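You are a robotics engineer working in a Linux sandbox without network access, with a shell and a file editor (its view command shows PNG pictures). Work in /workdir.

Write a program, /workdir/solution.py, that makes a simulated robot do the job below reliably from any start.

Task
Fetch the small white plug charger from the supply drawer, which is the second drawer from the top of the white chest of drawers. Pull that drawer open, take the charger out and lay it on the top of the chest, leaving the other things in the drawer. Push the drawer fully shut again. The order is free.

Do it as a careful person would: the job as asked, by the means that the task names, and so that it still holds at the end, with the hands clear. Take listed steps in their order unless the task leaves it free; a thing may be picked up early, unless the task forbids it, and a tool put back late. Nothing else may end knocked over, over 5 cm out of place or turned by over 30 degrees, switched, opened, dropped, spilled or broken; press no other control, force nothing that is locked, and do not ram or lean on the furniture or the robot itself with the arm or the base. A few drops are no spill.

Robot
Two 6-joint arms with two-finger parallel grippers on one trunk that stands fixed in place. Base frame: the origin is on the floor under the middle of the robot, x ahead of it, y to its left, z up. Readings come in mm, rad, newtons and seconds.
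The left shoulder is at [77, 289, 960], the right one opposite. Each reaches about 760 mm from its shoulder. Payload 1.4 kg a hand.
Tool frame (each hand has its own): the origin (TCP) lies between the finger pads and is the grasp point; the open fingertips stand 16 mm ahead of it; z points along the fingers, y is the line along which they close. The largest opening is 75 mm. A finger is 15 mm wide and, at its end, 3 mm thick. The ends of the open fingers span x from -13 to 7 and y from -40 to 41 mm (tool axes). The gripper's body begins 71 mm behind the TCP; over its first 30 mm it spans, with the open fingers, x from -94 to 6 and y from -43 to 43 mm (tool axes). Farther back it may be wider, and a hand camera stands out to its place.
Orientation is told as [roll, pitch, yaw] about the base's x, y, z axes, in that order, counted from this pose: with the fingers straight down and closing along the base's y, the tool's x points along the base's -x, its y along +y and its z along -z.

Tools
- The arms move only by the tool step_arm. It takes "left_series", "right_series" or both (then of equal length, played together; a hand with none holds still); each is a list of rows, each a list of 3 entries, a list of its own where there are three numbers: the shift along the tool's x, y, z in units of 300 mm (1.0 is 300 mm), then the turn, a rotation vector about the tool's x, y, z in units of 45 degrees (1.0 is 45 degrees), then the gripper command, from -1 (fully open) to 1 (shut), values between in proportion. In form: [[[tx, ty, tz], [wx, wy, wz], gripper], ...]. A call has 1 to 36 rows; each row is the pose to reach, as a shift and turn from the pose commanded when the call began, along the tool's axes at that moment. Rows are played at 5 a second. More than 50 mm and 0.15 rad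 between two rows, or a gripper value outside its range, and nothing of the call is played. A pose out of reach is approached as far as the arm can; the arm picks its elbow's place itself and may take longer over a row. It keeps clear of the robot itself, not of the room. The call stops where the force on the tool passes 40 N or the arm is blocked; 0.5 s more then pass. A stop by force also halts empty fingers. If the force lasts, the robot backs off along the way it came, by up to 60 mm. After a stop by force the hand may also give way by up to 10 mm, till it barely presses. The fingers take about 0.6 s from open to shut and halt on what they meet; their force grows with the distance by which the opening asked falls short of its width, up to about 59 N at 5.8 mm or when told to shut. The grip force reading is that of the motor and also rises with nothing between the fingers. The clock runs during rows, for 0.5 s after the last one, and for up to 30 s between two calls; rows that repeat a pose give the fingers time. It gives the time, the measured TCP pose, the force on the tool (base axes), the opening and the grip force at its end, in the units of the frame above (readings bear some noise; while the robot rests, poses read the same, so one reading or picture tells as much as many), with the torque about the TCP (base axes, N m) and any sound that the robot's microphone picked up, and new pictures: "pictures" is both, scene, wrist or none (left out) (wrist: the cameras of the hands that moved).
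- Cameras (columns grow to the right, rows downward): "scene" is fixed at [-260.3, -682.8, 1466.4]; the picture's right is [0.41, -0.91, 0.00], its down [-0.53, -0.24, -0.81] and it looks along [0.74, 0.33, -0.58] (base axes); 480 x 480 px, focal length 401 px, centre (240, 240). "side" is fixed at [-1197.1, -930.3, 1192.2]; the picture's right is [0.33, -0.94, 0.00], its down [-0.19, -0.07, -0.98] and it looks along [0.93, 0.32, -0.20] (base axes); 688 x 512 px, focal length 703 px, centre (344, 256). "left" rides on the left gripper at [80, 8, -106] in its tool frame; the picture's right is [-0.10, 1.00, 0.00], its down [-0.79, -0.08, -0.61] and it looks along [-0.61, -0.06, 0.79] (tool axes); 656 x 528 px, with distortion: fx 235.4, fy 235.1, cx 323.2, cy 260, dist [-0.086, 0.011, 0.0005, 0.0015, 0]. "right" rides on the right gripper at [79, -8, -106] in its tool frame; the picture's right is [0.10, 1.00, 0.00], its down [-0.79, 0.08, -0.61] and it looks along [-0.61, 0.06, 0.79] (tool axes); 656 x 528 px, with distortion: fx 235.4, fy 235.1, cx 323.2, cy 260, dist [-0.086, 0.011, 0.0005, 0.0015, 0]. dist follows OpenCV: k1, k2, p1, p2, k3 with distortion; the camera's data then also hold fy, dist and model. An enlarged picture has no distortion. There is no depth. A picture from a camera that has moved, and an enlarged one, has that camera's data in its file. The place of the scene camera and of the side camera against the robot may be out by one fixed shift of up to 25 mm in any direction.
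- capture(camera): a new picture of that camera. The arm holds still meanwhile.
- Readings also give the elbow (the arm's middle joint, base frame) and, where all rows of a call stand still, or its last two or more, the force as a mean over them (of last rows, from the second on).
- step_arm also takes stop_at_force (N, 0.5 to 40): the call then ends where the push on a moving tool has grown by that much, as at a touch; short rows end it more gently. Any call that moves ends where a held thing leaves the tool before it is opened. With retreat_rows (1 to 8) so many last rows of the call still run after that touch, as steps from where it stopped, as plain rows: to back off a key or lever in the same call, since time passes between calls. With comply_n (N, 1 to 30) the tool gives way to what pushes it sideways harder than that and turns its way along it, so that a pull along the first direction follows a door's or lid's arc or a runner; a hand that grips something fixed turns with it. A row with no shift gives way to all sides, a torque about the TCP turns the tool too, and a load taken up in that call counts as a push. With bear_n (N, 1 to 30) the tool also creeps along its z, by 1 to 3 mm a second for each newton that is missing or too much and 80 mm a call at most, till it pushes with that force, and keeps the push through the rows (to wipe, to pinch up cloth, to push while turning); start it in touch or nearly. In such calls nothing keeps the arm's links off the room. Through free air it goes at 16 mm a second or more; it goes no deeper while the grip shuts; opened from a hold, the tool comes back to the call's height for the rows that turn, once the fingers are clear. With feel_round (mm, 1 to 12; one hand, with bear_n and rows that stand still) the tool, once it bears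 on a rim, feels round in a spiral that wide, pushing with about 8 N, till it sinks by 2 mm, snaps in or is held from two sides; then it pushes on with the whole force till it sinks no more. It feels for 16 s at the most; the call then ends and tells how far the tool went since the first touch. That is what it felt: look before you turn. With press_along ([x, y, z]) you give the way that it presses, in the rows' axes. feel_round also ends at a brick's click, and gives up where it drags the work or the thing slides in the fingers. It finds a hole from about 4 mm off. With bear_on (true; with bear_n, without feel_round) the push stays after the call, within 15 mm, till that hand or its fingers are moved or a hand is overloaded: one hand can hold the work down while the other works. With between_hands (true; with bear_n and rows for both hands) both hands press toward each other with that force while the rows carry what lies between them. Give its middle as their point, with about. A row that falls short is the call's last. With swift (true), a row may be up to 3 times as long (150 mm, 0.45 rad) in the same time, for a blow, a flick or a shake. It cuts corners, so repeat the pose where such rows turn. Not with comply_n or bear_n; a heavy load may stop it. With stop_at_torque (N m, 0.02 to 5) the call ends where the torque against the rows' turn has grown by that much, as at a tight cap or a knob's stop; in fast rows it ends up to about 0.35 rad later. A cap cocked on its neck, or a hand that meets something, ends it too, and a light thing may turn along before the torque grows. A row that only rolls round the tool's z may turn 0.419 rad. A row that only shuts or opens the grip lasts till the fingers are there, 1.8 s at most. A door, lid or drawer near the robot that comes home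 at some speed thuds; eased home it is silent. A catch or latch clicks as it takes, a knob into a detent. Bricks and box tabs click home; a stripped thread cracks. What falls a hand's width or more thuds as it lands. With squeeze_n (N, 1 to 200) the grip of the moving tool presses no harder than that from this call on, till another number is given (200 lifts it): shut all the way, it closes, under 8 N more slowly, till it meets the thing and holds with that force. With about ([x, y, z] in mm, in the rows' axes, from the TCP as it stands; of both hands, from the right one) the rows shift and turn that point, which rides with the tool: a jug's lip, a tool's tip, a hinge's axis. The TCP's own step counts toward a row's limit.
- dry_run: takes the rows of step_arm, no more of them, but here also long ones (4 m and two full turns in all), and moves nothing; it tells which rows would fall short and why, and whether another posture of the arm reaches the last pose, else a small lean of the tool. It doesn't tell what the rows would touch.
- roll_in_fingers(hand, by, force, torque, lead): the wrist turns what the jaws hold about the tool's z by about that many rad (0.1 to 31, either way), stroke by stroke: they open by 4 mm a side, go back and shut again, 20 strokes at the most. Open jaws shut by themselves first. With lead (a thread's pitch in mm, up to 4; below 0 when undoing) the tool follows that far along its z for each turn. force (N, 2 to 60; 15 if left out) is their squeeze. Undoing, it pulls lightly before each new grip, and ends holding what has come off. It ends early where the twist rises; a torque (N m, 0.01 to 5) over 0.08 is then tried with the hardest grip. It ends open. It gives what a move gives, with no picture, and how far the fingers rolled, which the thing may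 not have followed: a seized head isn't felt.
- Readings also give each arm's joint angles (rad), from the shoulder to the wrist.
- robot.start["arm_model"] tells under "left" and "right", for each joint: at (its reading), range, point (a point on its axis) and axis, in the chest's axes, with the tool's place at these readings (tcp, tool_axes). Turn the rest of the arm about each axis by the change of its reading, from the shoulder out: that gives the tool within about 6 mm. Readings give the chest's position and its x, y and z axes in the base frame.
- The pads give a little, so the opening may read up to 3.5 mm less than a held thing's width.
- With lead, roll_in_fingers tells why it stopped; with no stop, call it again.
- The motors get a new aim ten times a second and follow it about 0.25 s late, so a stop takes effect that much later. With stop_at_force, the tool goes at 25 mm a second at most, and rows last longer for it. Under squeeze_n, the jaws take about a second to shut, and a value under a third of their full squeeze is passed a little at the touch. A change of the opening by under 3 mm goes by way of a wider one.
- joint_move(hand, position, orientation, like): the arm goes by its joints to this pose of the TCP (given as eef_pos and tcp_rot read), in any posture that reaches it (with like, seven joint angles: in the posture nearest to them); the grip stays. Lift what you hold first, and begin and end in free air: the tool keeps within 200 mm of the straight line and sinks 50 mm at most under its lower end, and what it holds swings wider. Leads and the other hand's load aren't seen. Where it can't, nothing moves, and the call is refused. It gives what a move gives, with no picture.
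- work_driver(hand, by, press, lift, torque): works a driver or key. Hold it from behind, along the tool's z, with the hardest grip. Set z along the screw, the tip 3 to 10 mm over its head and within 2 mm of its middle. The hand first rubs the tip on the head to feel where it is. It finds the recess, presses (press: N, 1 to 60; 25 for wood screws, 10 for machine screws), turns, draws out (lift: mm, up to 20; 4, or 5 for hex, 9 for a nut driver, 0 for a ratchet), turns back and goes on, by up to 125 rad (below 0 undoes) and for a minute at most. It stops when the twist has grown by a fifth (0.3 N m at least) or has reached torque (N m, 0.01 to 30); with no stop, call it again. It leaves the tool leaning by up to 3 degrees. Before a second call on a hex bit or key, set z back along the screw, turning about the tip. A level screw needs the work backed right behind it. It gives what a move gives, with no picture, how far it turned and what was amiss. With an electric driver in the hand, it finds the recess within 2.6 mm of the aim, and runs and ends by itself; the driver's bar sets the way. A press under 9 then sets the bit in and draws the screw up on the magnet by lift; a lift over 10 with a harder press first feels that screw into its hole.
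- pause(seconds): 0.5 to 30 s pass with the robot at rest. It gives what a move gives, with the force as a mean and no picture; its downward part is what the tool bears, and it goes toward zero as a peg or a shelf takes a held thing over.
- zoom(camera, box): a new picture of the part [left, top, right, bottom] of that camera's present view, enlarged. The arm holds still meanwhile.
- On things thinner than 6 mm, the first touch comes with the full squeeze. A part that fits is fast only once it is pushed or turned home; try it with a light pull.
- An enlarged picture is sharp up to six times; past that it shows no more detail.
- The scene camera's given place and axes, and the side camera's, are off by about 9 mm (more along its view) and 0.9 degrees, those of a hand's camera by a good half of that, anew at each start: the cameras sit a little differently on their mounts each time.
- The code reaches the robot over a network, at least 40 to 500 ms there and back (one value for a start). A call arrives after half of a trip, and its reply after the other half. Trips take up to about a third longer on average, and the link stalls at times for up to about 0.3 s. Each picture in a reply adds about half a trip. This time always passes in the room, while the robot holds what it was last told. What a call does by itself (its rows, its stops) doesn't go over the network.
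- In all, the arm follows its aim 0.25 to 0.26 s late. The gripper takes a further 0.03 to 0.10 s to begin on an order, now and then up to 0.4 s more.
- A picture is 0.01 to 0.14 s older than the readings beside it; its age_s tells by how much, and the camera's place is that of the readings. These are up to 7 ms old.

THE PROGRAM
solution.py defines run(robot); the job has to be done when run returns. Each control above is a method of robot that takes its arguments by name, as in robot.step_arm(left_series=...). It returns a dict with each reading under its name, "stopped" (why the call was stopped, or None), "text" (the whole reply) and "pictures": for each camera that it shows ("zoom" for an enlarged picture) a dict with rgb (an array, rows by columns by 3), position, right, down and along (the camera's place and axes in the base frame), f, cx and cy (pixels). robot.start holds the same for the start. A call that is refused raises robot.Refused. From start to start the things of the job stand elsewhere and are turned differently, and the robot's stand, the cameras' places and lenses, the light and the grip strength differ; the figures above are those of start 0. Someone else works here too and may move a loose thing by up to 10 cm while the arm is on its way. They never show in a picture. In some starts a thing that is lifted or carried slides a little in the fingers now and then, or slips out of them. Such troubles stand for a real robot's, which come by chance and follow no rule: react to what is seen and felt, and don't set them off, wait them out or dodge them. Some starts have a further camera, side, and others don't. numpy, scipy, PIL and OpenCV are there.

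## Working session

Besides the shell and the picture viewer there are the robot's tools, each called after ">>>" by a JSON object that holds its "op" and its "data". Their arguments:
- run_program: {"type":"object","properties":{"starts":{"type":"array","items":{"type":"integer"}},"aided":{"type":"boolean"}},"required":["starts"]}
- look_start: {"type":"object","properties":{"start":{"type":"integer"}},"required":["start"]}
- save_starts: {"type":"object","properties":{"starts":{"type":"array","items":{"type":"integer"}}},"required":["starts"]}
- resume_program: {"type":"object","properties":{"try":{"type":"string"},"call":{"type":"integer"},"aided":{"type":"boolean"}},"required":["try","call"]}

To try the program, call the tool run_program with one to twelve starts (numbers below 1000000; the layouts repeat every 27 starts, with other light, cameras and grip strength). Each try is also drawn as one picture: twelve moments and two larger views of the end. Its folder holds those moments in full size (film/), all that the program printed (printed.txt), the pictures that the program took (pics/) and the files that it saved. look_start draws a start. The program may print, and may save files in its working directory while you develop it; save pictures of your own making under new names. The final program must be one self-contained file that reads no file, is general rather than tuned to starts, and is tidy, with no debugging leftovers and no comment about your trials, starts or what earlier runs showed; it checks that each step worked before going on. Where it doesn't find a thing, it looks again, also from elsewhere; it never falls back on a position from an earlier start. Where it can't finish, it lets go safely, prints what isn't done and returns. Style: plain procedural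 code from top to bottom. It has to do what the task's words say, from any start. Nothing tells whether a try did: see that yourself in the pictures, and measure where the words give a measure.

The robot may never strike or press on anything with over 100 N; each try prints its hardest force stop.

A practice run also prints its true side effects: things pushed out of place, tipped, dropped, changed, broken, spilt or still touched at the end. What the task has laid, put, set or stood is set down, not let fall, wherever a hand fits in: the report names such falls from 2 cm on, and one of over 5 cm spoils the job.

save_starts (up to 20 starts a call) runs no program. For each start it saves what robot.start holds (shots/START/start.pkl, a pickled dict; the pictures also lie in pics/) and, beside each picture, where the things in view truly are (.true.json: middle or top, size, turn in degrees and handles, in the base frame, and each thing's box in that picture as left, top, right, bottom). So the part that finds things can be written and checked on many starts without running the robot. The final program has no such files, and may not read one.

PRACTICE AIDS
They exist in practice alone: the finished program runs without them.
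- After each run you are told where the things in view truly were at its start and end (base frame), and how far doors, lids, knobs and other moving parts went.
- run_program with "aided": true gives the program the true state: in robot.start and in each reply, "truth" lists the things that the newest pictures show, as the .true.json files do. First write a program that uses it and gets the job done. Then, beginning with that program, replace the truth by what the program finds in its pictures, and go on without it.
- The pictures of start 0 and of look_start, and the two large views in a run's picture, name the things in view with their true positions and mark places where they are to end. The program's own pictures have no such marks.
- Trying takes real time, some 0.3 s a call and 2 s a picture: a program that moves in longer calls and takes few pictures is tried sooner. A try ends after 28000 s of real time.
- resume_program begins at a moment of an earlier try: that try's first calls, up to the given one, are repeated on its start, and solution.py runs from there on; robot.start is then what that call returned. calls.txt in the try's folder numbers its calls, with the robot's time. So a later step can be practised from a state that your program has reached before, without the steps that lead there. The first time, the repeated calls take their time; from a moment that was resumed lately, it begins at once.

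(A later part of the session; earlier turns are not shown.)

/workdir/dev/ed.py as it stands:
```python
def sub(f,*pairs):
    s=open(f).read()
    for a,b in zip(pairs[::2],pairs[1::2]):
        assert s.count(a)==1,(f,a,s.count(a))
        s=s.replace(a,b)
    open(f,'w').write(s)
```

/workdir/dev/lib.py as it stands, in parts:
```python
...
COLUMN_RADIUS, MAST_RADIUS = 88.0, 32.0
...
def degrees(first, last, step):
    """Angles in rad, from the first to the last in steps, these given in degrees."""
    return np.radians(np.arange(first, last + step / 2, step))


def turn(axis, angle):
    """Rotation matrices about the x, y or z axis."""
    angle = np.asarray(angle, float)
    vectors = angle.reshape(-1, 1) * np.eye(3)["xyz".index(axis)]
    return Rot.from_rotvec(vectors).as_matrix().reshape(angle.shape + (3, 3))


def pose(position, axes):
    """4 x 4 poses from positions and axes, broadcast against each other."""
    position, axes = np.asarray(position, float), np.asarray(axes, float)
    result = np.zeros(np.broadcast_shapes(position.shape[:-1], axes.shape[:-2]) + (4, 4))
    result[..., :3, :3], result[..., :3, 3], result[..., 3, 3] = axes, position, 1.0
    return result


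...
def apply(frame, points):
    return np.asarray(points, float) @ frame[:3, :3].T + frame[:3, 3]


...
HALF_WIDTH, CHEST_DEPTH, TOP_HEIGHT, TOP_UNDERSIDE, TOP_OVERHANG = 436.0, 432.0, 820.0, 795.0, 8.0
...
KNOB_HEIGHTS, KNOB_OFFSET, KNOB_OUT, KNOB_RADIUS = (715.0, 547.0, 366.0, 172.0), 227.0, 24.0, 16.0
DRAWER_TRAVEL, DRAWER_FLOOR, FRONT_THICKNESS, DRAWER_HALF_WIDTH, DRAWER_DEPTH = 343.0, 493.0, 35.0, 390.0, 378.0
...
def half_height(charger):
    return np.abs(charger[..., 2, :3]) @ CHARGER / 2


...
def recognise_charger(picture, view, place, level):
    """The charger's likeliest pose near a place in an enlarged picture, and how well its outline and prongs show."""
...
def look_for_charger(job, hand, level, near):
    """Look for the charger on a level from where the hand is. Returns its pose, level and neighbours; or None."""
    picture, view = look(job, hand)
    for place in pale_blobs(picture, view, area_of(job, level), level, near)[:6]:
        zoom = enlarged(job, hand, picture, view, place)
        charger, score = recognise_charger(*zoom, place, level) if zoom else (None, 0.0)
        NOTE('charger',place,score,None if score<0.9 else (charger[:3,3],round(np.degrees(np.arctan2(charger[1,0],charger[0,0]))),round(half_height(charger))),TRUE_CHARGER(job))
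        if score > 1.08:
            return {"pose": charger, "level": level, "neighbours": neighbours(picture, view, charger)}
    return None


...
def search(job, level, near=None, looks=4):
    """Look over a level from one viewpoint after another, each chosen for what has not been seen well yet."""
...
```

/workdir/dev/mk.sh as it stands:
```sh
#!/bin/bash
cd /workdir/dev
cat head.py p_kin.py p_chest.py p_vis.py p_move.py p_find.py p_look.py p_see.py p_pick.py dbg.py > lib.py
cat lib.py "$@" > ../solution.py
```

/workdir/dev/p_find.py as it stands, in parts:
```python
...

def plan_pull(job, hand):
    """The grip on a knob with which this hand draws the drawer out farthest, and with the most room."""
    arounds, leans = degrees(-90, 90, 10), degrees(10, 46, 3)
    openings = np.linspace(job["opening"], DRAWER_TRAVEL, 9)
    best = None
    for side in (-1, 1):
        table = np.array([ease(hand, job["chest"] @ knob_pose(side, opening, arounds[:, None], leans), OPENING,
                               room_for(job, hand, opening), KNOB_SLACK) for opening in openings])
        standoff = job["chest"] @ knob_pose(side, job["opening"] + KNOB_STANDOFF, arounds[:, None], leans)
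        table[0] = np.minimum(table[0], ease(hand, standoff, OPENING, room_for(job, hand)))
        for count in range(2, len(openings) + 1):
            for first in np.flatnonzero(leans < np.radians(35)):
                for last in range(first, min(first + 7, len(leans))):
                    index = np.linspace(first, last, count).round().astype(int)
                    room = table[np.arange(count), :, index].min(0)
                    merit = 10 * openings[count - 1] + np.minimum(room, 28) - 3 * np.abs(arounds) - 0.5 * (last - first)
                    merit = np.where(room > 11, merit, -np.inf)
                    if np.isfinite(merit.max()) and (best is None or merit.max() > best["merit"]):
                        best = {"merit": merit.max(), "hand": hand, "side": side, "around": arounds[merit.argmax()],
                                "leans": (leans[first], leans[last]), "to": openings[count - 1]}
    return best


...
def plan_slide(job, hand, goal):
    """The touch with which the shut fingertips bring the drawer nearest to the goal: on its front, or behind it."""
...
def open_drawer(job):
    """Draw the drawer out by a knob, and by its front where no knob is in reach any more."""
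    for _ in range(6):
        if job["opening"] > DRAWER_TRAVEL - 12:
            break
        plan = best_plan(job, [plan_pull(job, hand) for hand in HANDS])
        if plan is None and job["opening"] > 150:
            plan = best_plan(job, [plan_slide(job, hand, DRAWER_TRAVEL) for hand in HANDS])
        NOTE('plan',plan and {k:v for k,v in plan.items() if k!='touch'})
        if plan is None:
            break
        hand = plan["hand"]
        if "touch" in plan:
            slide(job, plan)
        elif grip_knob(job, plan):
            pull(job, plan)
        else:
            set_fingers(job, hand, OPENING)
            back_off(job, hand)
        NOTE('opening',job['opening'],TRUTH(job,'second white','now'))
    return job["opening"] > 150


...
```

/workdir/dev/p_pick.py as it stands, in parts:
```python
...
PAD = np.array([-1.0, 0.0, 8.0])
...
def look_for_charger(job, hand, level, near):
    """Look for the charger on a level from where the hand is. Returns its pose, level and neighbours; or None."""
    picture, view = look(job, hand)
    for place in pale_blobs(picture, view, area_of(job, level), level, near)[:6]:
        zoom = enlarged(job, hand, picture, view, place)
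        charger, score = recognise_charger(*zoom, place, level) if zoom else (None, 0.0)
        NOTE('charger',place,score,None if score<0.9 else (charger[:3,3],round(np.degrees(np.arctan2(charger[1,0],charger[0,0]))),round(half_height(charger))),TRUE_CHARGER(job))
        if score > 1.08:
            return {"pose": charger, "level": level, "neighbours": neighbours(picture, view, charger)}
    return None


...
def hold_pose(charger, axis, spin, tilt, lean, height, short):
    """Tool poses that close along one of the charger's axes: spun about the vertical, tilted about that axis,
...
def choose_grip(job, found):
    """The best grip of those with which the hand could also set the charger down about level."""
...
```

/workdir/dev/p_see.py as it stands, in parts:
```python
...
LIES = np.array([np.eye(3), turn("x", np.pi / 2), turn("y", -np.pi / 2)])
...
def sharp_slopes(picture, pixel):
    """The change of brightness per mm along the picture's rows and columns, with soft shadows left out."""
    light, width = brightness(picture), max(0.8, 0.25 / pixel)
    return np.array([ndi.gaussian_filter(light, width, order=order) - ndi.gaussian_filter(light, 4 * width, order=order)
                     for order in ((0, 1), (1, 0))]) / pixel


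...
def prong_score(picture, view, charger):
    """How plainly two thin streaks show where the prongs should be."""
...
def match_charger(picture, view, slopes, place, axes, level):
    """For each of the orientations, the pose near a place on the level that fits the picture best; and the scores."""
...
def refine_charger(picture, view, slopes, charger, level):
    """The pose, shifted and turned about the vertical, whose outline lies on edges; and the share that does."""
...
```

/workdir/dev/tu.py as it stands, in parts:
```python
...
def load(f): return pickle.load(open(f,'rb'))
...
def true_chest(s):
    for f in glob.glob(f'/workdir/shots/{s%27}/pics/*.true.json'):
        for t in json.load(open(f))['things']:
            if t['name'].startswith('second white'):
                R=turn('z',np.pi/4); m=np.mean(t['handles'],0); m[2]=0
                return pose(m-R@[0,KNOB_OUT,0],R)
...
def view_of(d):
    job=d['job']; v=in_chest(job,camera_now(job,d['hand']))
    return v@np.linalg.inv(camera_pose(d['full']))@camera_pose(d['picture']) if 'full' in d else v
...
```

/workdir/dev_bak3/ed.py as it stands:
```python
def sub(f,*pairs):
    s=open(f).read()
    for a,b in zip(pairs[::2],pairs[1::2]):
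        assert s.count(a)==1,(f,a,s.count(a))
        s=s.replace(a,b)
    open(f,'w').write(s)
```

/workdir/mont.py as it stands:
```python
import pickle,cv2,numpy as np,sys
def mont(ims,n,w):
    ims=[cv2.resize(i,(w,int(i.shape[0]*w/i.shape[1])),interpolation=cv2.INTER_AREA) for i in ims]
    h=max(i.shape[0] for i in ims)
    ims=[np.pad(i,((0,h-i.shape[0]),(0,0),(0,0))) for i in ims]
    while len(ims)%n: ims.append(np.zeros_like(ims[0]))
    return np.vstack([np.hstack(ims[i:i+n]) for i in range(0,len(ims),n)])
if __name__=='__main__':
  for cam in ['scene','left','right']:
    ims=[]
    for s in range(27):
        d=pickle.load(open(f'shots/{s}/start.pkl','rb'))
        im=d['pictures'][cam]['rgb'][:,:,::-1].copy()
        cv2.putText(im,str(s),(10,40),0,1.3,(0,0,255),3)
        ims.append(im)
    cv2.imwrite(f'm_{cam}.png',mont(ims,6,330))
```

View /workdir/dev/m.png

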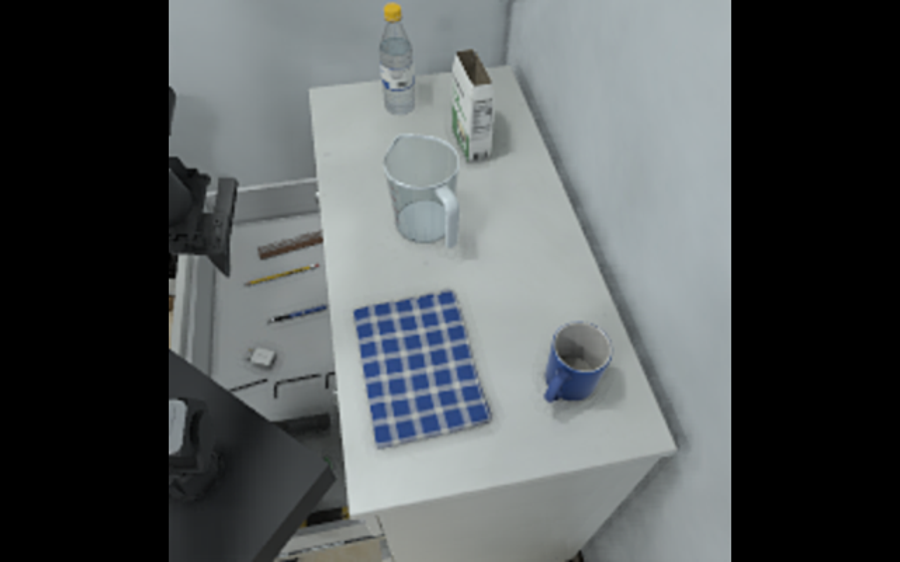

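```bash
cd /workdir/dev && python3 - <<'E'
from ed import sub
sub('p_find.py','''def plan_pull(job, hand):
''','''def free_travel(job):
    """How far the drawer may come out: to its stop, or short of the robot's column where it would meet that."""
    x, y = np.linalg.inv(job["chest"])[:2, 3]
    aside = np.clip(abs(abs(x) - KNOB_OFFSET) - KNOB_RADIUS, 0, COLUMN_RADIUS)
    meets = y - max(np.sqrt(COLUMN_RADIUS ** 2 - aside ** 2) + KNOB_OUT + 7, COLUMN_RADIUS)
    return DRAWER_TRAVEL if meets > DRAWER_TRAVEL - 2 else meets - 8


def plan_pull(job, hand):
''','np.linspace(job["opening"], DRAWER_TRAVEL, 9)','np.linspace(job["opening"], free_travel(job), 9)',
'if job["opening"] > DRAWER_TRAVEL - 12:','if job["opening"] > free_travel(job) - 12:',
'plan_slide(job, hand, DRAWER_TRAVEL)','plan_slide(job, hand, free_travel(job))')
E
./mk.sh p_main.py; python3 - <<'E'
from tu import *
import re,collections
g=collections.defaultdict(list)
for f in sorted(glob.glob('../runs/01[789]*/*_knob.pkl')+glob.glob('../runs/02*/*_knob.pkl')):
    n=int(re.search(r'start(\d+)',f)[1]); job=load(f)['job']
    x, y = np.linalg.inv(job["chest"])[:2, 3]
    aside = np.clip(abs(abs(x) - KNOB_OFFSET) - KNOB_RADIUS, 0, COLUMN_RADIUS)
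    g[tuple(np.linalg.inv(true_chest(n))[:2,3].round())].append(round(y - max(np.sqrt(COLUMN_RADIUS ** 2 - aside ** 2) + KNOB_OUT + 7, COLUMN_RADIUS)))
for k,v in g.items(): print([int(a) for a in k],sorted(v))
E
cat p_see.py
```

```text
[-150, 448] [347, 348, 350, 350, 351, 352, 353, 354, 354, 355, 355, 355, 356, 356, 356, 356, 356, 356, 356, 357, 357, 357, 358, 358, 358, 358, 359, 359, 359, 359, 359, 359, 359, 360, 360, 360, 360, 360, 361, 361, 361, 362, 362, 363, 363, 363, 364, 367, 367]
[-100, 448] [349, 352, 356, 356, 360, 369, 369, 371, 371, 371, 371]
[-100, 498] [412, 412, 412, 412, 412, 412, 413, 413, 414, 414]
[-150, 498] [399, 399, 401, 401, 401, 402, 402, 403, 403, 404, 404, 404, 404, 405, 405, 408, 408]
[-200, 448] [322, 324]
[49, 548] [457, 458, 459]
# ---------------------------------------------------------------- seeing the charger
# Charger frame: origin in the middle of the body, x toward the prongs, z through its flat faces.

LIES = np.array([np.eye(3), turn("x", np.pi / 2), turn("y", -np.pi / 2)])
CORNERS = np.array([[x, y, z] for x in (-1, 1) for y in (-1, 1) for z in (-1, 1)], float)


def half_height(charger):
    return np.abs(charger[..., 2, :3]) @ CHARGER / 2


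def outline(eye, chargers):
    """Points on the outline of the charger's rounded body as seen from the eye, and their outward normals."""
    sight = chargers[:, :3, 3] - eye
    first = unit(np.cross(sight, [0.6, 0.8, 0.0]))
    plane = np.stack([first, np.cross(unit(sight), first)], 1)
    corners = CORNERS * (CHARGER / 2 - CHARGER_ROUNDING) @ np.swapaxes(chargers[:, :3, :3], 1, 2)
    scale = 1 / (1 + (corners * (sight / (sight ** 2).sum(1, keepdims=True))[:, None]).sum(2))[..., None]
    angles = np.arange(120) * np.pi / 60
    ways = np.c_[np.cos(angles), np.sin(angles)]
    support = ((corners @ np.swapaxes(plane, 1, 2) @ ways.T + CHARGER_ROUNDING) * scale).max(1)
    reach = support[:, None] / np.maximum(ways[::3] @ ways.T, 0.01)
    return chargers[:, None, :3, 3] + reach.min(2)[..., None] * ways[::3] @ plane, ways[reach.argmin(2)] @ plane


def sharp_slopes(picture, pixel):
    """The change of brightness per mm along the picture's rows and columns, with soft shadows left out."""
    light, width = brightness(picture), max(0.8, 0.25 / pixel)
    return np.array([ndi.gaussian_filter(light, width, order=order) - ndi.gaussian_filter(light, 4 * width, order=order)
                     for order in ((0, 1), (1, 0))]) / pixel


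def edge_strength(outward_slope):
    """The charger is mostly paler than what surrounds it, so a step to darker counts for more."""
    return np.maximum(-outward_slope, 0.6 * outward_slope)


def prong_score(picture, view, charger):
    """How plainly two thin streaks show where the prongs should be."""
    across = unit(np.cross(charger[:3, 0], charger[:3, 3] - view[:3, 3]))
    steps, light, scores = np.arange(-9.0, 9.1, 0.5), brightness(picture), []
    for y in (-PRONG_OFFSET, PRONG_OFFSET):
        prong = apply(charger, grid_of(CHARGER[0] / 2 + np.arange(7, PRONG_LENGTH - 1, 2.0), [y], [0.0]))
        profile = sample(light, project(picture, view, prong[:, None] + steps[:, None] * across)).mean(0)
        scores.append(np.tanh(np.abs(profile - ndi.gaussian_filter1d(profile, 4)) / 0.05)[np.abs(steps) < 3.5].mean())
    return min(scores)


def pale_blobs(picture, view, area, level, near):
    """Places on a level area (x and y from, x and y to) that look like a small pale thing with a dark rim, the
    likeliest first; near is where it is expected, or None."""
    x, y = np.mgrid[area[0] - 30:area[2] + 31:1.5, area[1] - 30:area[3] + 31:1.5]
    grid = np.stack([x, y, np.full(x.shape, level + 15)], -1)
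    light, pixels = brightness(picture), project(picture, view, grid)
    flat = ndi.gaussian_filter(sample(light, pixels, np.nan), 0.6)
    slopes, score = np.nan_to_num(np.gradient(flat)), 0.0
    for angle in np.arange(16) * np.pi / 8:
        way = np.array([np.cos(angle), np.sin(angle)])
        falling = ndi.uniform_filter(np.tanh(np.maximum(-np.tensordot(way, slopes, 1), 0) / 0.03), 3)
        rims = [np.roll(falling, tuple(-(way * radius).round().astype(int)), (0, 1)) for radius in range(11, 20)]
        score = score + np.max(rims, 0) / 16
    plain = ndi.uniform_filter(np.tanh(np.hypot(*slopes) / 0.08), 15)
    score = (score - 0.5 * plain) * (np.nan_to_num(flat) > np.percentile(light, 70) - 0.9)
    score[:20], score[-20:], score[:, :20], score[:, -20:] = 0, 0, 0, 0
    score = ndi.gaussian_filter(score, 1.5)
    peaks = np.flatnonzero((score == ndi.maximum_filter(score, 21)) & (score > 0.15))
    places = grid.reshape(-1, 3)[peaks]
    tint = sample(ndi.gaussian_filter(np.ptp(np.log(picture["rgb"] + 8.0), axis=2), 2), project(picture, view, places))
    distance = 0.0 if near is None else np.linalg.norm((places - near)[:, :2], axis=1)
    return places[np.argsort(distance / 800 + np.maximum(tint - 0.3, 0) - score.flat[peaks])]


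def match_charger(picture, view, slopes, place, axes, level):
    """For each of the orientations, the pose near a place on the level that fits the picture best; and the scores."""
    pixel = np.linalg.norm(place - view[:3, 3]) / picture["f"]
    angles, reach = np.arange(16) * np.pi / 8, np.ones((int(2.2 / pixel) | 1,) * 2)
    strengths = [edge_strength(np.cos(angle) * slopes[0] + np.sin(angle) * slopes[1]) for angle in angles]
    edges = np.array([cv2.dilate(strength.astype(np.float32), reach) for strength in strengths])
    edges = np.tanh(edges / 0.1) - 0.5 * np.tanh(np.roll(edges, 4, 0) / 0.3)
    chargers = pose(place * [1, 1, 0], axes)
    chargers[:, 2, 3] = level + half_height(chargers)
    steps = np.arange(-15, 15.1, 1.5)
    shifts = grid_of(steps, steps) @ view[:3, :2].T
    points, normals = outline(view[:3, 3], chargers)
    ways = project(picture, view, points + normals) - project(picture, view, points)
    channels = np.round(np.arctan2(ways[..., 1], ways[..., 0]) * 8 / np.pi).astype(int) % 16
    pixels = project(picture, view, points[:, None] + shifts[:, None]).round().astype(int)
    pixels = np.clip(pixels, 0, np.array(edges.shape[:0:-1]) - 1)
    scores = edges[channels[:, None], pixels[..., 1], pixels[..., 0]].mean(2)
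    return shifted(chargers, shifts[scores.argmax(1)]), scores.max(1)


def refine_charger(picture, view, slopes, charger, level):
    """The pose, shifted and turned about the vertical, whose outline lies on edges; and the share that does."""
    rest_height = level + half_height(charger)
    for span in (3.0, 2.0, 1.2, 1.2, 1.2):
        points, normals = (item[0] for item in outline(view[:3, 3], charger[None]))
        along = np.arange(-span, span + 0.01, 0.1)
        pixels = project(picture, view, points[:, None] + along[:, None] * normals[:, None])
        ways = unit(pixels[:, -1:] - pixels[:, :1])
        strength = edge_strength(sample(slopes[0], pixels) * ways[..., 0] + sample(slopes[1], pixels) * ways[..., 1])
        edge = strength.argmax(1)
        miss, found = along[edge], (strength.max(1) > 0.025) & (edge > 0) & (edge < len(along) - 1)
        lever, sight = points - charger[:3, 3], charger[:3, 3] - view[:3, 3]
        growth = -(lever * normals).sum(1)[:, None] * sight / (sight @ sight)
        effect = np.c_[normals + growth, np.cross(lever, normals)[:, 2] / 30][found]
        hover = charger[2, 3] - rest_height
        x = least_squares(lambda x: np.r_[(effect @ x - miss[found]) / 0.3, (hover + x[2]) / 6, x / 30],
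                          np.zeros(4), loss="cauchy").x
        charger = pose(charger[:3, 3] + x[:3], turn("z", x[3] / 30) @ charger[:3, :3])
    return charger, (strength[:, np.abs(along) < 0.55].max(1) > np.maximum(0.03, 0.7 * strength.max(1))).mean()


def recognise_charger(picture, view, place, level):
    """The charger's likeliest pose near a place in an enlarged picture, and how well its outline and prongs show."""
    slopes = sharp_slopes(picture, np.linalg.norm(place - view[:3, 3]) / picture["f"])
    axes = (turn("z", degrees(0, 172.5, 7.5)) @ LIES[:, None]).reshape(-1, 3, 3)
    chargers, scores = match_charger(picture, view, slopes, place, axes, level)
    best, best_score = None, -np.inf
    for rarity, indices in enumerate(np.split(np.arange(len(axes)), len(LIES))):
        for index in indices[np.argsort(-scores[indices])[:3]]:
            charger, share = refine_charger(picture, view, slopes, chargers[index], level)
            ends = [charger, pose(charger[:3, 3], turn("z", np.pi) @ charger[:3, :3])]
            prongs = [prong_score(picture, view, end) for end in ends]
            hover = abs(charger[2, 3] - half_height(charger) - level)
            score = share + 0.6 * min(max(prongs), 0.5) - 0.04 * rarity - max(hover - 7, 0) / 35
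            if score > best_score:
                best, best_score = ends[np.argmax(prongs)], score
    return best, best_score


def track_charger(picture, view, charger, level):
    """The charger's pose as an enlarged picture shows it, if it still lies about as it did; else None."""
    slopes = sharp_slopes(picture, np.linalg.norm(charger[:3, 3] - view[:3, 3]) / picture["f"])
    axes = turn("z", np.radians([-5, 0, 5])) @ charger[:3, :3]
    guesses = match_charger(picture, view, slopes, charger[:3, 3], axes, level)[0]
    fits = [refine_charger(picture, view, slopes, guess, level) for guess in guesses]
    seen, share = max(fits, key=lambda fit: fit[1])
    DEBUG.update(share=share)
    return seen if share > 0.75 else None


def level_picture(picture, view, area, level, step):
    """The picture laid on a level area (x and y from, x and y to): grid points, log colours, and which are in view."""
    x, y = np.mgrid[area[0]:area[2]:step, area[1]:area[3]:step]
    grid = np.stack([x, y, np.full(x.shape, level)], -1)
    pixels = project(picture, view, grid)
    colours = np.stack([sample(np.log(picture["rgb"][..., k] + 8.0), pixels, 8.0) for k in range(3)], -1)
    return grid, colours, clear_of_fingers(pixels)


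def neighbours(picture, view, charger):
    """Balls (x, y, z, radius) that stand for the dark or coloured things lying round the charger."""
    x, y, level = charger[0, 3], charger[1, 3], charger[2, 3] - half_height(charger)
    grid, colours, seen = level_picture(picture, view, (x - 200, y - 200, x + 200, y + 200), level + 6, 2.0)
    dark = (ndi.grey_closing(colours, (31, 31, 1)) - colours).max(-1) > 0.5
    own = apply(np.linalg.inv(charger), grid) - [PRONG_LENGTH / 2, 0, 0]
    dark &= seen & (box_distance(own, np.array([[-1], [1]]) * (CHARGER + [PRONG_LENGTH, 0, 0]) / 2) > 5)
    radius = np.minimum(2 * ndi.distance_transform_edt(dark) - 0.5, 20)
    core = dark & (radius > ndi.maximum_filter(radius, 3) - 1) & (np.indices(dark.shape).sum(0) % 2 == 0)
    return np.c_[grid[core][:, :2], level + radius[core], radius[core]]


def things_on_top(picture, view):
    """Boxes over the chest's top, strip by strip from the foremost thing or unseen patch to the back."""
    grid, _, seen = level_picture(picture, view, (-HALF_WIDTH, -300, HALF_WIDTH, -14), TOP_HEIGHT, 4.0)
    colours = np.log(picture["rgb"] + 8.0)
    edges = np.max([ndi.gaussian_gradient_magnitude(colours[..., k], 1.2) for k in range(3)], 0) > 0.016
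    labels = ndi.label(ndi.binary_dilation(edges, iterations=2))[0]
    edges &= (np.bincount(labels.ravel()) > 250)[labels]
    taken = (sample(edges.astype(float), project(picture, view, grid)) > 0.3) | ~seen
    taken[:, 0] = True
    boxes = []
    for strip in np.array_split(np.arange(len(grid)), 24):
        front = np.clip(grid[strip][taken[strip]][:, 1].max() + 15, -150, -25)
        first, last = grid[strip[[0, -1]], 0, 0]
        boxes.append([(first - 15, -CHEST_DEPTH, TOP_HEIGHT), (last + 15, front, TOP_HEIGHT + 230)])
    return boxes
```

```bash
cd /workdir/dev && cat > t_lean.py <<'E'
from tu import *
from multiprocessing import Pool
import os,re
def one(a):
    f,seed=a; z=load(f); V=view_of(z); rng=np.random.default_rng(seed)
    c,s=recognise_charger(z['picture'],V,z['place'],DRAWER_FLOOR)
    if s<1.15 or abs(z['place'][2]-508)>1: return None
    out=[s]; errs=[]
    for t in (10,20,30,40):
        a=rng.uniform(0,2*np.pi); R=Rot.from_rotvec(np.radians(t)*np.array([np.cos(a),np.sin(a),0])).as_matrix()
        ct=pose(c[:3,3],R@c[:3,:3]); ct[2,3]=DRAWER_FLOOR+half_height(ct)-4*np.sin(np.radians(2*t))
        V2=ct@np.linalg.inv(c)@V
        ray=ct[:3,3]-V2[:3,3]; place=V2[:3,3]+ray*(508-V2[2,3])/ray[2]+[rng.normal()*2,rng.normal()*2,0]
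        t0=time.process_time(); c2,s2=recognise_charger(z['picture'],V2,place,DRAWER_FLOOR); t0=time.process_time()-t0
        out.append(s2); errs+= [np.linalg.norm((c2-ct)[:3,3]),np.degrees(np.arccos(min(abs(c2[:3,0]@ct[:3,0]),1)))]
    return out+errs+[t0]
if __name__=='__main__':
    fs=[sorted(glob.glob(d+'/*_zoom.pkl'))[0] for d in sorted(glob.glob('../runs/02[3-5]*'))]
    r=np.array([x for x in Pool(2).map(one,[(f,i) for i,f in enumerate(fs)]) if x])
    np.set_printoptions(precision=2); print(len(r)); print('median',np.median(r,0)); print('pass',(r[:,:5]>1.08).mean(0),'>.95',(r[:,:5]>.95).mean(0)); print('p90',np.percentile(r[:,5:],90,axis=0))
E
time python3 t_lean.py; cat ../runs/02[2-5]*/log.txt ../runs/01[7-9]*/log.txt | grep "^charger" | sed -E 's/.*\] ([0-9.-]+) .*\(\(.*/\1/; s/^charger[^]]*\] ([0-9.-]+).*/\1/' | awk '{printf "%.1f\n",int($1*20)/20}' | sort -n | uniq -c
```

```text
34
median [ 1.3   1.16  1.01  1.    0.93  2.87  7.98  5.37 16.    6.76 22.08  8.75 34.04  0.39]
pass [1.   0.76 0.35 0.06 0.03] >.95 [1.   1.   0.68 0.62 0.44]
p90 [ 8.31 10.14 13.81 20.43 16.29 30.54 22.69 40.18  0.41]
      2 0.7
      2 1.1
    100 1.2
     88 1.3
real	0m37.090s
user	0m59.330s
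sys	0m6.126s
```

```bash
cd /workdir/dev && python3 - <<'E'
from ed import sub
sub('p_see.py','''    """The pose, shifted and turned about the vertical, whose outline lies on edges; and the share that does."""
    rest_height = level + half_height(charger)
''','''    """The nearby pose whose outline lies on edges, and the share that does. A level charger is kept level."""
    leans = float(np.abs(charger[2, :3]).max() < 0.999)
''','''np.cross(lever, normals)[:, 2] / 30][found]
        hover = charger[2, 3] - rest_height
''','''np.cross(lever, normals) * [leans, leans, 1] / 30][found]
        hover = charger[2, 3] - half_height(charger) - level
''','''np.zeros(4), loss="cauchy").x
        charger = pose(charger[:3, 3] + x[:3], turn("z", x[3] / 30) @ charger[:3, :3])
''','''np.zeros(6), loss="cauchy").x
        charger = pose(charger[:3, 3] + x[:3], Rot.from_rotvec(x[3:] / 30).as_matrix() @ charger[:3, :3])
''')
s=open('p_see.py').read()
a=s.index('def recognise_charger'); b=s.index('def track_charger')
s=s[:a]+'''def recognise_charger(picture, view, place, level):
    """The charger's likeliest pose near a place in an enlarged picture, and how well its outline and prongs show."""
    slopes = sharp_slopes(picture, np.linalg.norm(place - view[:3, 3]) / picture["f"])
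    best, best_score = None, -np.inf
    for rarity, lie in enumerate(LIES + LEANS):
        if rarity == len(LIES) and not 0.7 < best_score < SURE_SCORE:
            break
        axes = (turn("z", degrees(0, 172.5 if rarity < len(LIES) else 352.5, 7.5)) @ lie)
        chargers, scores = match_charger(picture, view, slopes, place, axes, level)
        for guess in chargers[np.argsort(-scores)[:3]]:
            charger, share = refine_charger(picture, view, slopes, guess, level)
            ends = [charger, pose(charger[:3, 3], turned_round(charger))]
            prongs = [prong_score(picture, view, end) for end in ends]
            hover = abs(charger[2, 3] - half_height(charger) - level)
            score = share + 0.6 * min(max(prongs), 0.5) - 0.04 * min(rarity, 2) - max(hover - 7, 0) / 35
            if score > best_score:
                best, best_score = ends[np.argmax(prongs)], score
    return best, best_score


'''+s[b:]
open('p_see.py','w').write(s)
E
grep -n "LIES" p_*.py
```

```text
p_see.py:4:LIES = np.array([np.eye(3), turn("x", np.pi / 2), turn("y", -np.pi / 2)])
p_see.py:118:    for rarity, lie in enumerate(LIES + LEANS):
p_see.py:119:        if rarity == len(LIES) and not 0.7 < best_score < SURE_SCORE:
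p_see.py:121:        axes = (turn("z", degrees(0, 172.5 if rarity < len(LIES) else 352.5, 7.5)) @ lie)
p_see_old.py:4:LIES = np.array([np.eye(3), turn("x", np.pi / 2), turn("y", -np.pi / 2)])
p_see_old.py:104:    for rarity, lie in enumerate(LIES):
p_see_v2.py:4:LIES = np.array([np.eye(3), turn("x", np.pi / 2), turn("y", -np.pi / 2)])
p_see_v2.py:109:    axes = (turn("z", np.radians(np.arange(0, 180, 7.5))) @ LIES[:, None]).reshape(-1, 3, 3)
p_see_v2.py:112:    for rarity, indices in enumerate(np.split(np.arange(len(axes)), len(LIES))):
```

```bash
cd /workdir/dev && python3 - <<'E'
from ed import sub
sub('p_see.py','''LIES = np.array([np.eye(3), turn("x", np.pi / 2), turn("y", -np.pi / 2)])
''','''LIES = [np.eye(3), turn("x", np.pi / 2), turn("y", -np.pi / 2)]
LEANS = [turn(axis, angle) for axis in "xy" for angle in np.radians([-40, -20, 20, 40])]
SURE_SCORE = 1.08
''','''        axes = (turn("z", degrees(0, 172.5 if rarity < len(LIES) else 352.5, 7.5)) @ lie)
        chargers, scores = match_charger(picture, view, slopes, place, axes, level)
''','''        chargers, scores = match_charger(picture, view, slopes, place, turn("z", degrees(0, 172.5, 7.5)) @ lie, level)
''','pose(charger[:3, 3], turned_round(charger))','pose(charger[:3, 3], charger[:3, :3] @ turn("z", np.pi))')
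sub('p_pick.py','score > 1.08','score > SURE_SCORE')
E
./mk.sh p_main.py; time python3 t_lean.py
cat > t_neg.py <<'E'
from tu import *
from multiprocessing import Pool
import lib
def one(f):
    try: z=load(f); V=view_of(z)
    except Exception as e: return None
    job=z['job']; C=job.get('C')
    if C is None or 'place' not in z: return None
    out=[]
    lvl=DRAWER_FLOOR if z['place'][2]<600 else TOP_HEIGHT
    t=[t for t in job['reading'].get('truth',[]) if t['name'].startswith('plug')]
    if not t: return None
    p=apply(np.linalg.inv(C),t[0]['centre'])
    if np.linalg.norm((p-z['place'])[:2])<45: return None
    c,s=recognise_charger(z['picture'],V,z['place'],lvl)
    return f[8:-9],z['place'].round(),round(float(s),2)
if __name__=='__main__':
    fs=sorted(glob.glob('../runs/0*/*_zoom.pkl'))
    for x in Pool(2).map(one,fs):
        if x: print(*x)
E
time python3 t_neg.py
```

```text
34
median [1.3  1.18 1.14 1.15 1.12 3.27 7.92 2.33 9.98 4.06 9.5  3.01 7.73 1.71]
pass [1.   0.88 0.82 0.71 0.65] >.95 [1.   1.   1.   0.97 0.91]
p90 [ 9.24 10.22  8.13 19.83  8.81 24.95  8.27 39.4   1.8 ]
012_start13/20 [164. 162. 508.] 1.0
012_start13/21 [220. 152. 508.] 0.85
012_start13/22 [108.  20. 508.] 0.4
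012_start13/23 [170. 122. 508.] 0.9
012_start13/24 [315.  86. 508.] 0.99
012_start13/38 [105.  22. 508.] 0.41
012_start13/39 [219. 162. 508.] 0.82
012_start13/40 [164. 163. 508.] 0.88
012_start13/41 [168. 132. 508.] 0.94
012_start13/42 [315.  84. 508.] 0.99
012_start13/58 [ 383. -134.  835.] 0.38
012_start13/59 [  66. -118.  835.] 0.63
012_start13/60 [  95. -192.  835.] 0.54
014_start13/20 [163.   8. 508.] 0.5
014_start6/41 [-16. 110. 507.] 0.42
015_start2/24 [-169.  -66.  835.] 0.87
015_start6/26 [-225.  140.  508.] 0.61
015_start6/27 [-362.  142.  508.] 0.8
015_start6/28 [-290.  145.  508.] 0.42
015_start6/29 [-297.   61.  508.] 0.43
015_start6/30 [-92. 158. 508.] 0.61
015_start6/31 [-104.   -0.  508.] 0.6
015_start6/33 [-214.  132.  508.] 0.61
015_start6/34 [-94.   2. 508.] 0.62
015_start6/35 [-44.   1. 508.] 0.57
015_start6/36 [-290.   62.  508.] 0.31
015_start6/37 [-290.   -4.  508.] 0.27
015_start6/38 [-348.   -6.  508.] 0.38
016_start16/24 [-241.  -69.  835.] 0.81
016_start16/25 [-176.  -69.  835.] 0.83
016_start16/26 [-210.  -69.  835.] 0.65
016_start16/27 [-176. -100.  835.] 0.8
016_start16/28 [-208. -102.  835.] 0.91
016_start16/29 [-241. -102.  835.] 0.88
016_start16/31 [-174. -100.  835.] 0.86
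016_start16/32 [-206. -100.  835.] 0.96
016_start16/33 [-206.  -69.  835.] 0.9
016_start16/34 [-240.  -69.  835.] 0.82
016_start16/35 [-240. -102.  835.] 0.94
016_start16/36 [-174. -134.  835.] 0.85
023_start68/22 [ -1.  83. 505.] 0.33
025_start76/32 [186. 136. 508.] 0.65
025_start76/33 [183. 158. 508.] 0.67
real	1m50.259s
user	2m48.005s
sys	0m26.651s

real	0m30.197s
user	0m42.425s
sys	0m6.893s
```

```bash
cd /workdir/dev && python3 - <<'E'
from ed import sub
sub('p_see.py','''def recognise_charger(picture, view, place, level):
    """The charger's likeliest pose near a place in an enlarged picture, and how well its outline and prongs show."""
''','''def recognise_charger(picture, view, place, level, may_lean):
    """The charger's likeliest pose near a place in an enlarged picture, and how well its outline and prongs show.
    Poses that lean on something are tried, if allowed, where no level one fits well."""
''','if rarity == len(LIES) and not 0.7 < best_score < SURE_SCORE:','if rarity == len(LIES) and not (may_lean and 0.7 < best_score < SURE_SCORE):')
sub('p_pick.py','recognise_charger(*zoom, place, level)','recognise_charger(*zoom, place, level, near is not None)')
sub('t_lean.py',"recognise_charger(z['picture'],V,z['place'],DRAWER_FLOOR)","recognise_charger(z['picture'],V,z['place'],DRAWER_FLOOR,False)","V2,place,DRAWER_FLOOR)","V2,place,DRAWER_FLOOR,True)")
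E
./mk.sh p_main.py; cat > t_leanpick.py <<'E'
from tu import *
z=load(sorted(glob.glob('../runs/024_start48/*_zoom.pkl'))[0]); job=z['job']
for ax,t in (('x',25),('x',45),('y',25),('y',-25),('y',-50)):
  for yaw in (10,100):
    c=pose([40,130,0],turn('z',np.radians(yaw))@turn(ax,np.radians(t))); c[2,3]=DRAWER_FLOOR+half_height(c)
    f={'pose':c,'level':DRAWER_FLOOR,'neighbours':np.zeros((0,4))}
    p=choose_grip(job,f); g=hold_pose(c,*p['grip']); print(ax,t,yaw,p['easy'],np.round(np.array(p['grip'],float),2),(apply(g,PAD)-c[:3,3]),apply(g,[0,0,16])[2]-DRAWER_FLOOR)
E
python3 t_leanpick.py; python3 final.py /tmp/fin.py | tail -5
```

```text
x 25 10 True [1.  0.  0.2 0.  4.  0. ] [0.  0.  1.5] 11.93820399149672
x 25 100 True [1.  3.1 0.2 0.  4.  0. ] [0.  0.  1.5] 11.93820399149672
x 45 10 True [1.  0.  0.2 0.  4.  0. ] [0.  0.  1.5] 14.668585271320694
x 45 100 True [1.  3.1 0.2 0.  4.  0. ] [0.  0.  1.5] 14.668585271320694
y 25 10 True [1.  0.  0.2 0.  4.  0. ] [0.  0.  1.5] 13.41736790758921
y 25 100 True [1.  3.1 0.2 0.  4.  0. ] [0.  0.  1.5] 13.41736790758921
y -25 10 True [1.  0.  0.2 0.  4.  0. ] [0.  0.  1.5] 13.41736790758921
y -25 100 True [1.  3.1 0.2 0.  4.  0. ] [0.  0.  1.5] 13.41736790758921
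y -50 10 True [2.  3.1 0.2 0.  4.  0. ] [0.  0.  1.5] 17.638788679020877
y -50 100 True [2.  3.1 0.2 0.  4.  0. ] [0.  0.  1.5] 17.638788679020877
unused [] lines 1505 long 0
```

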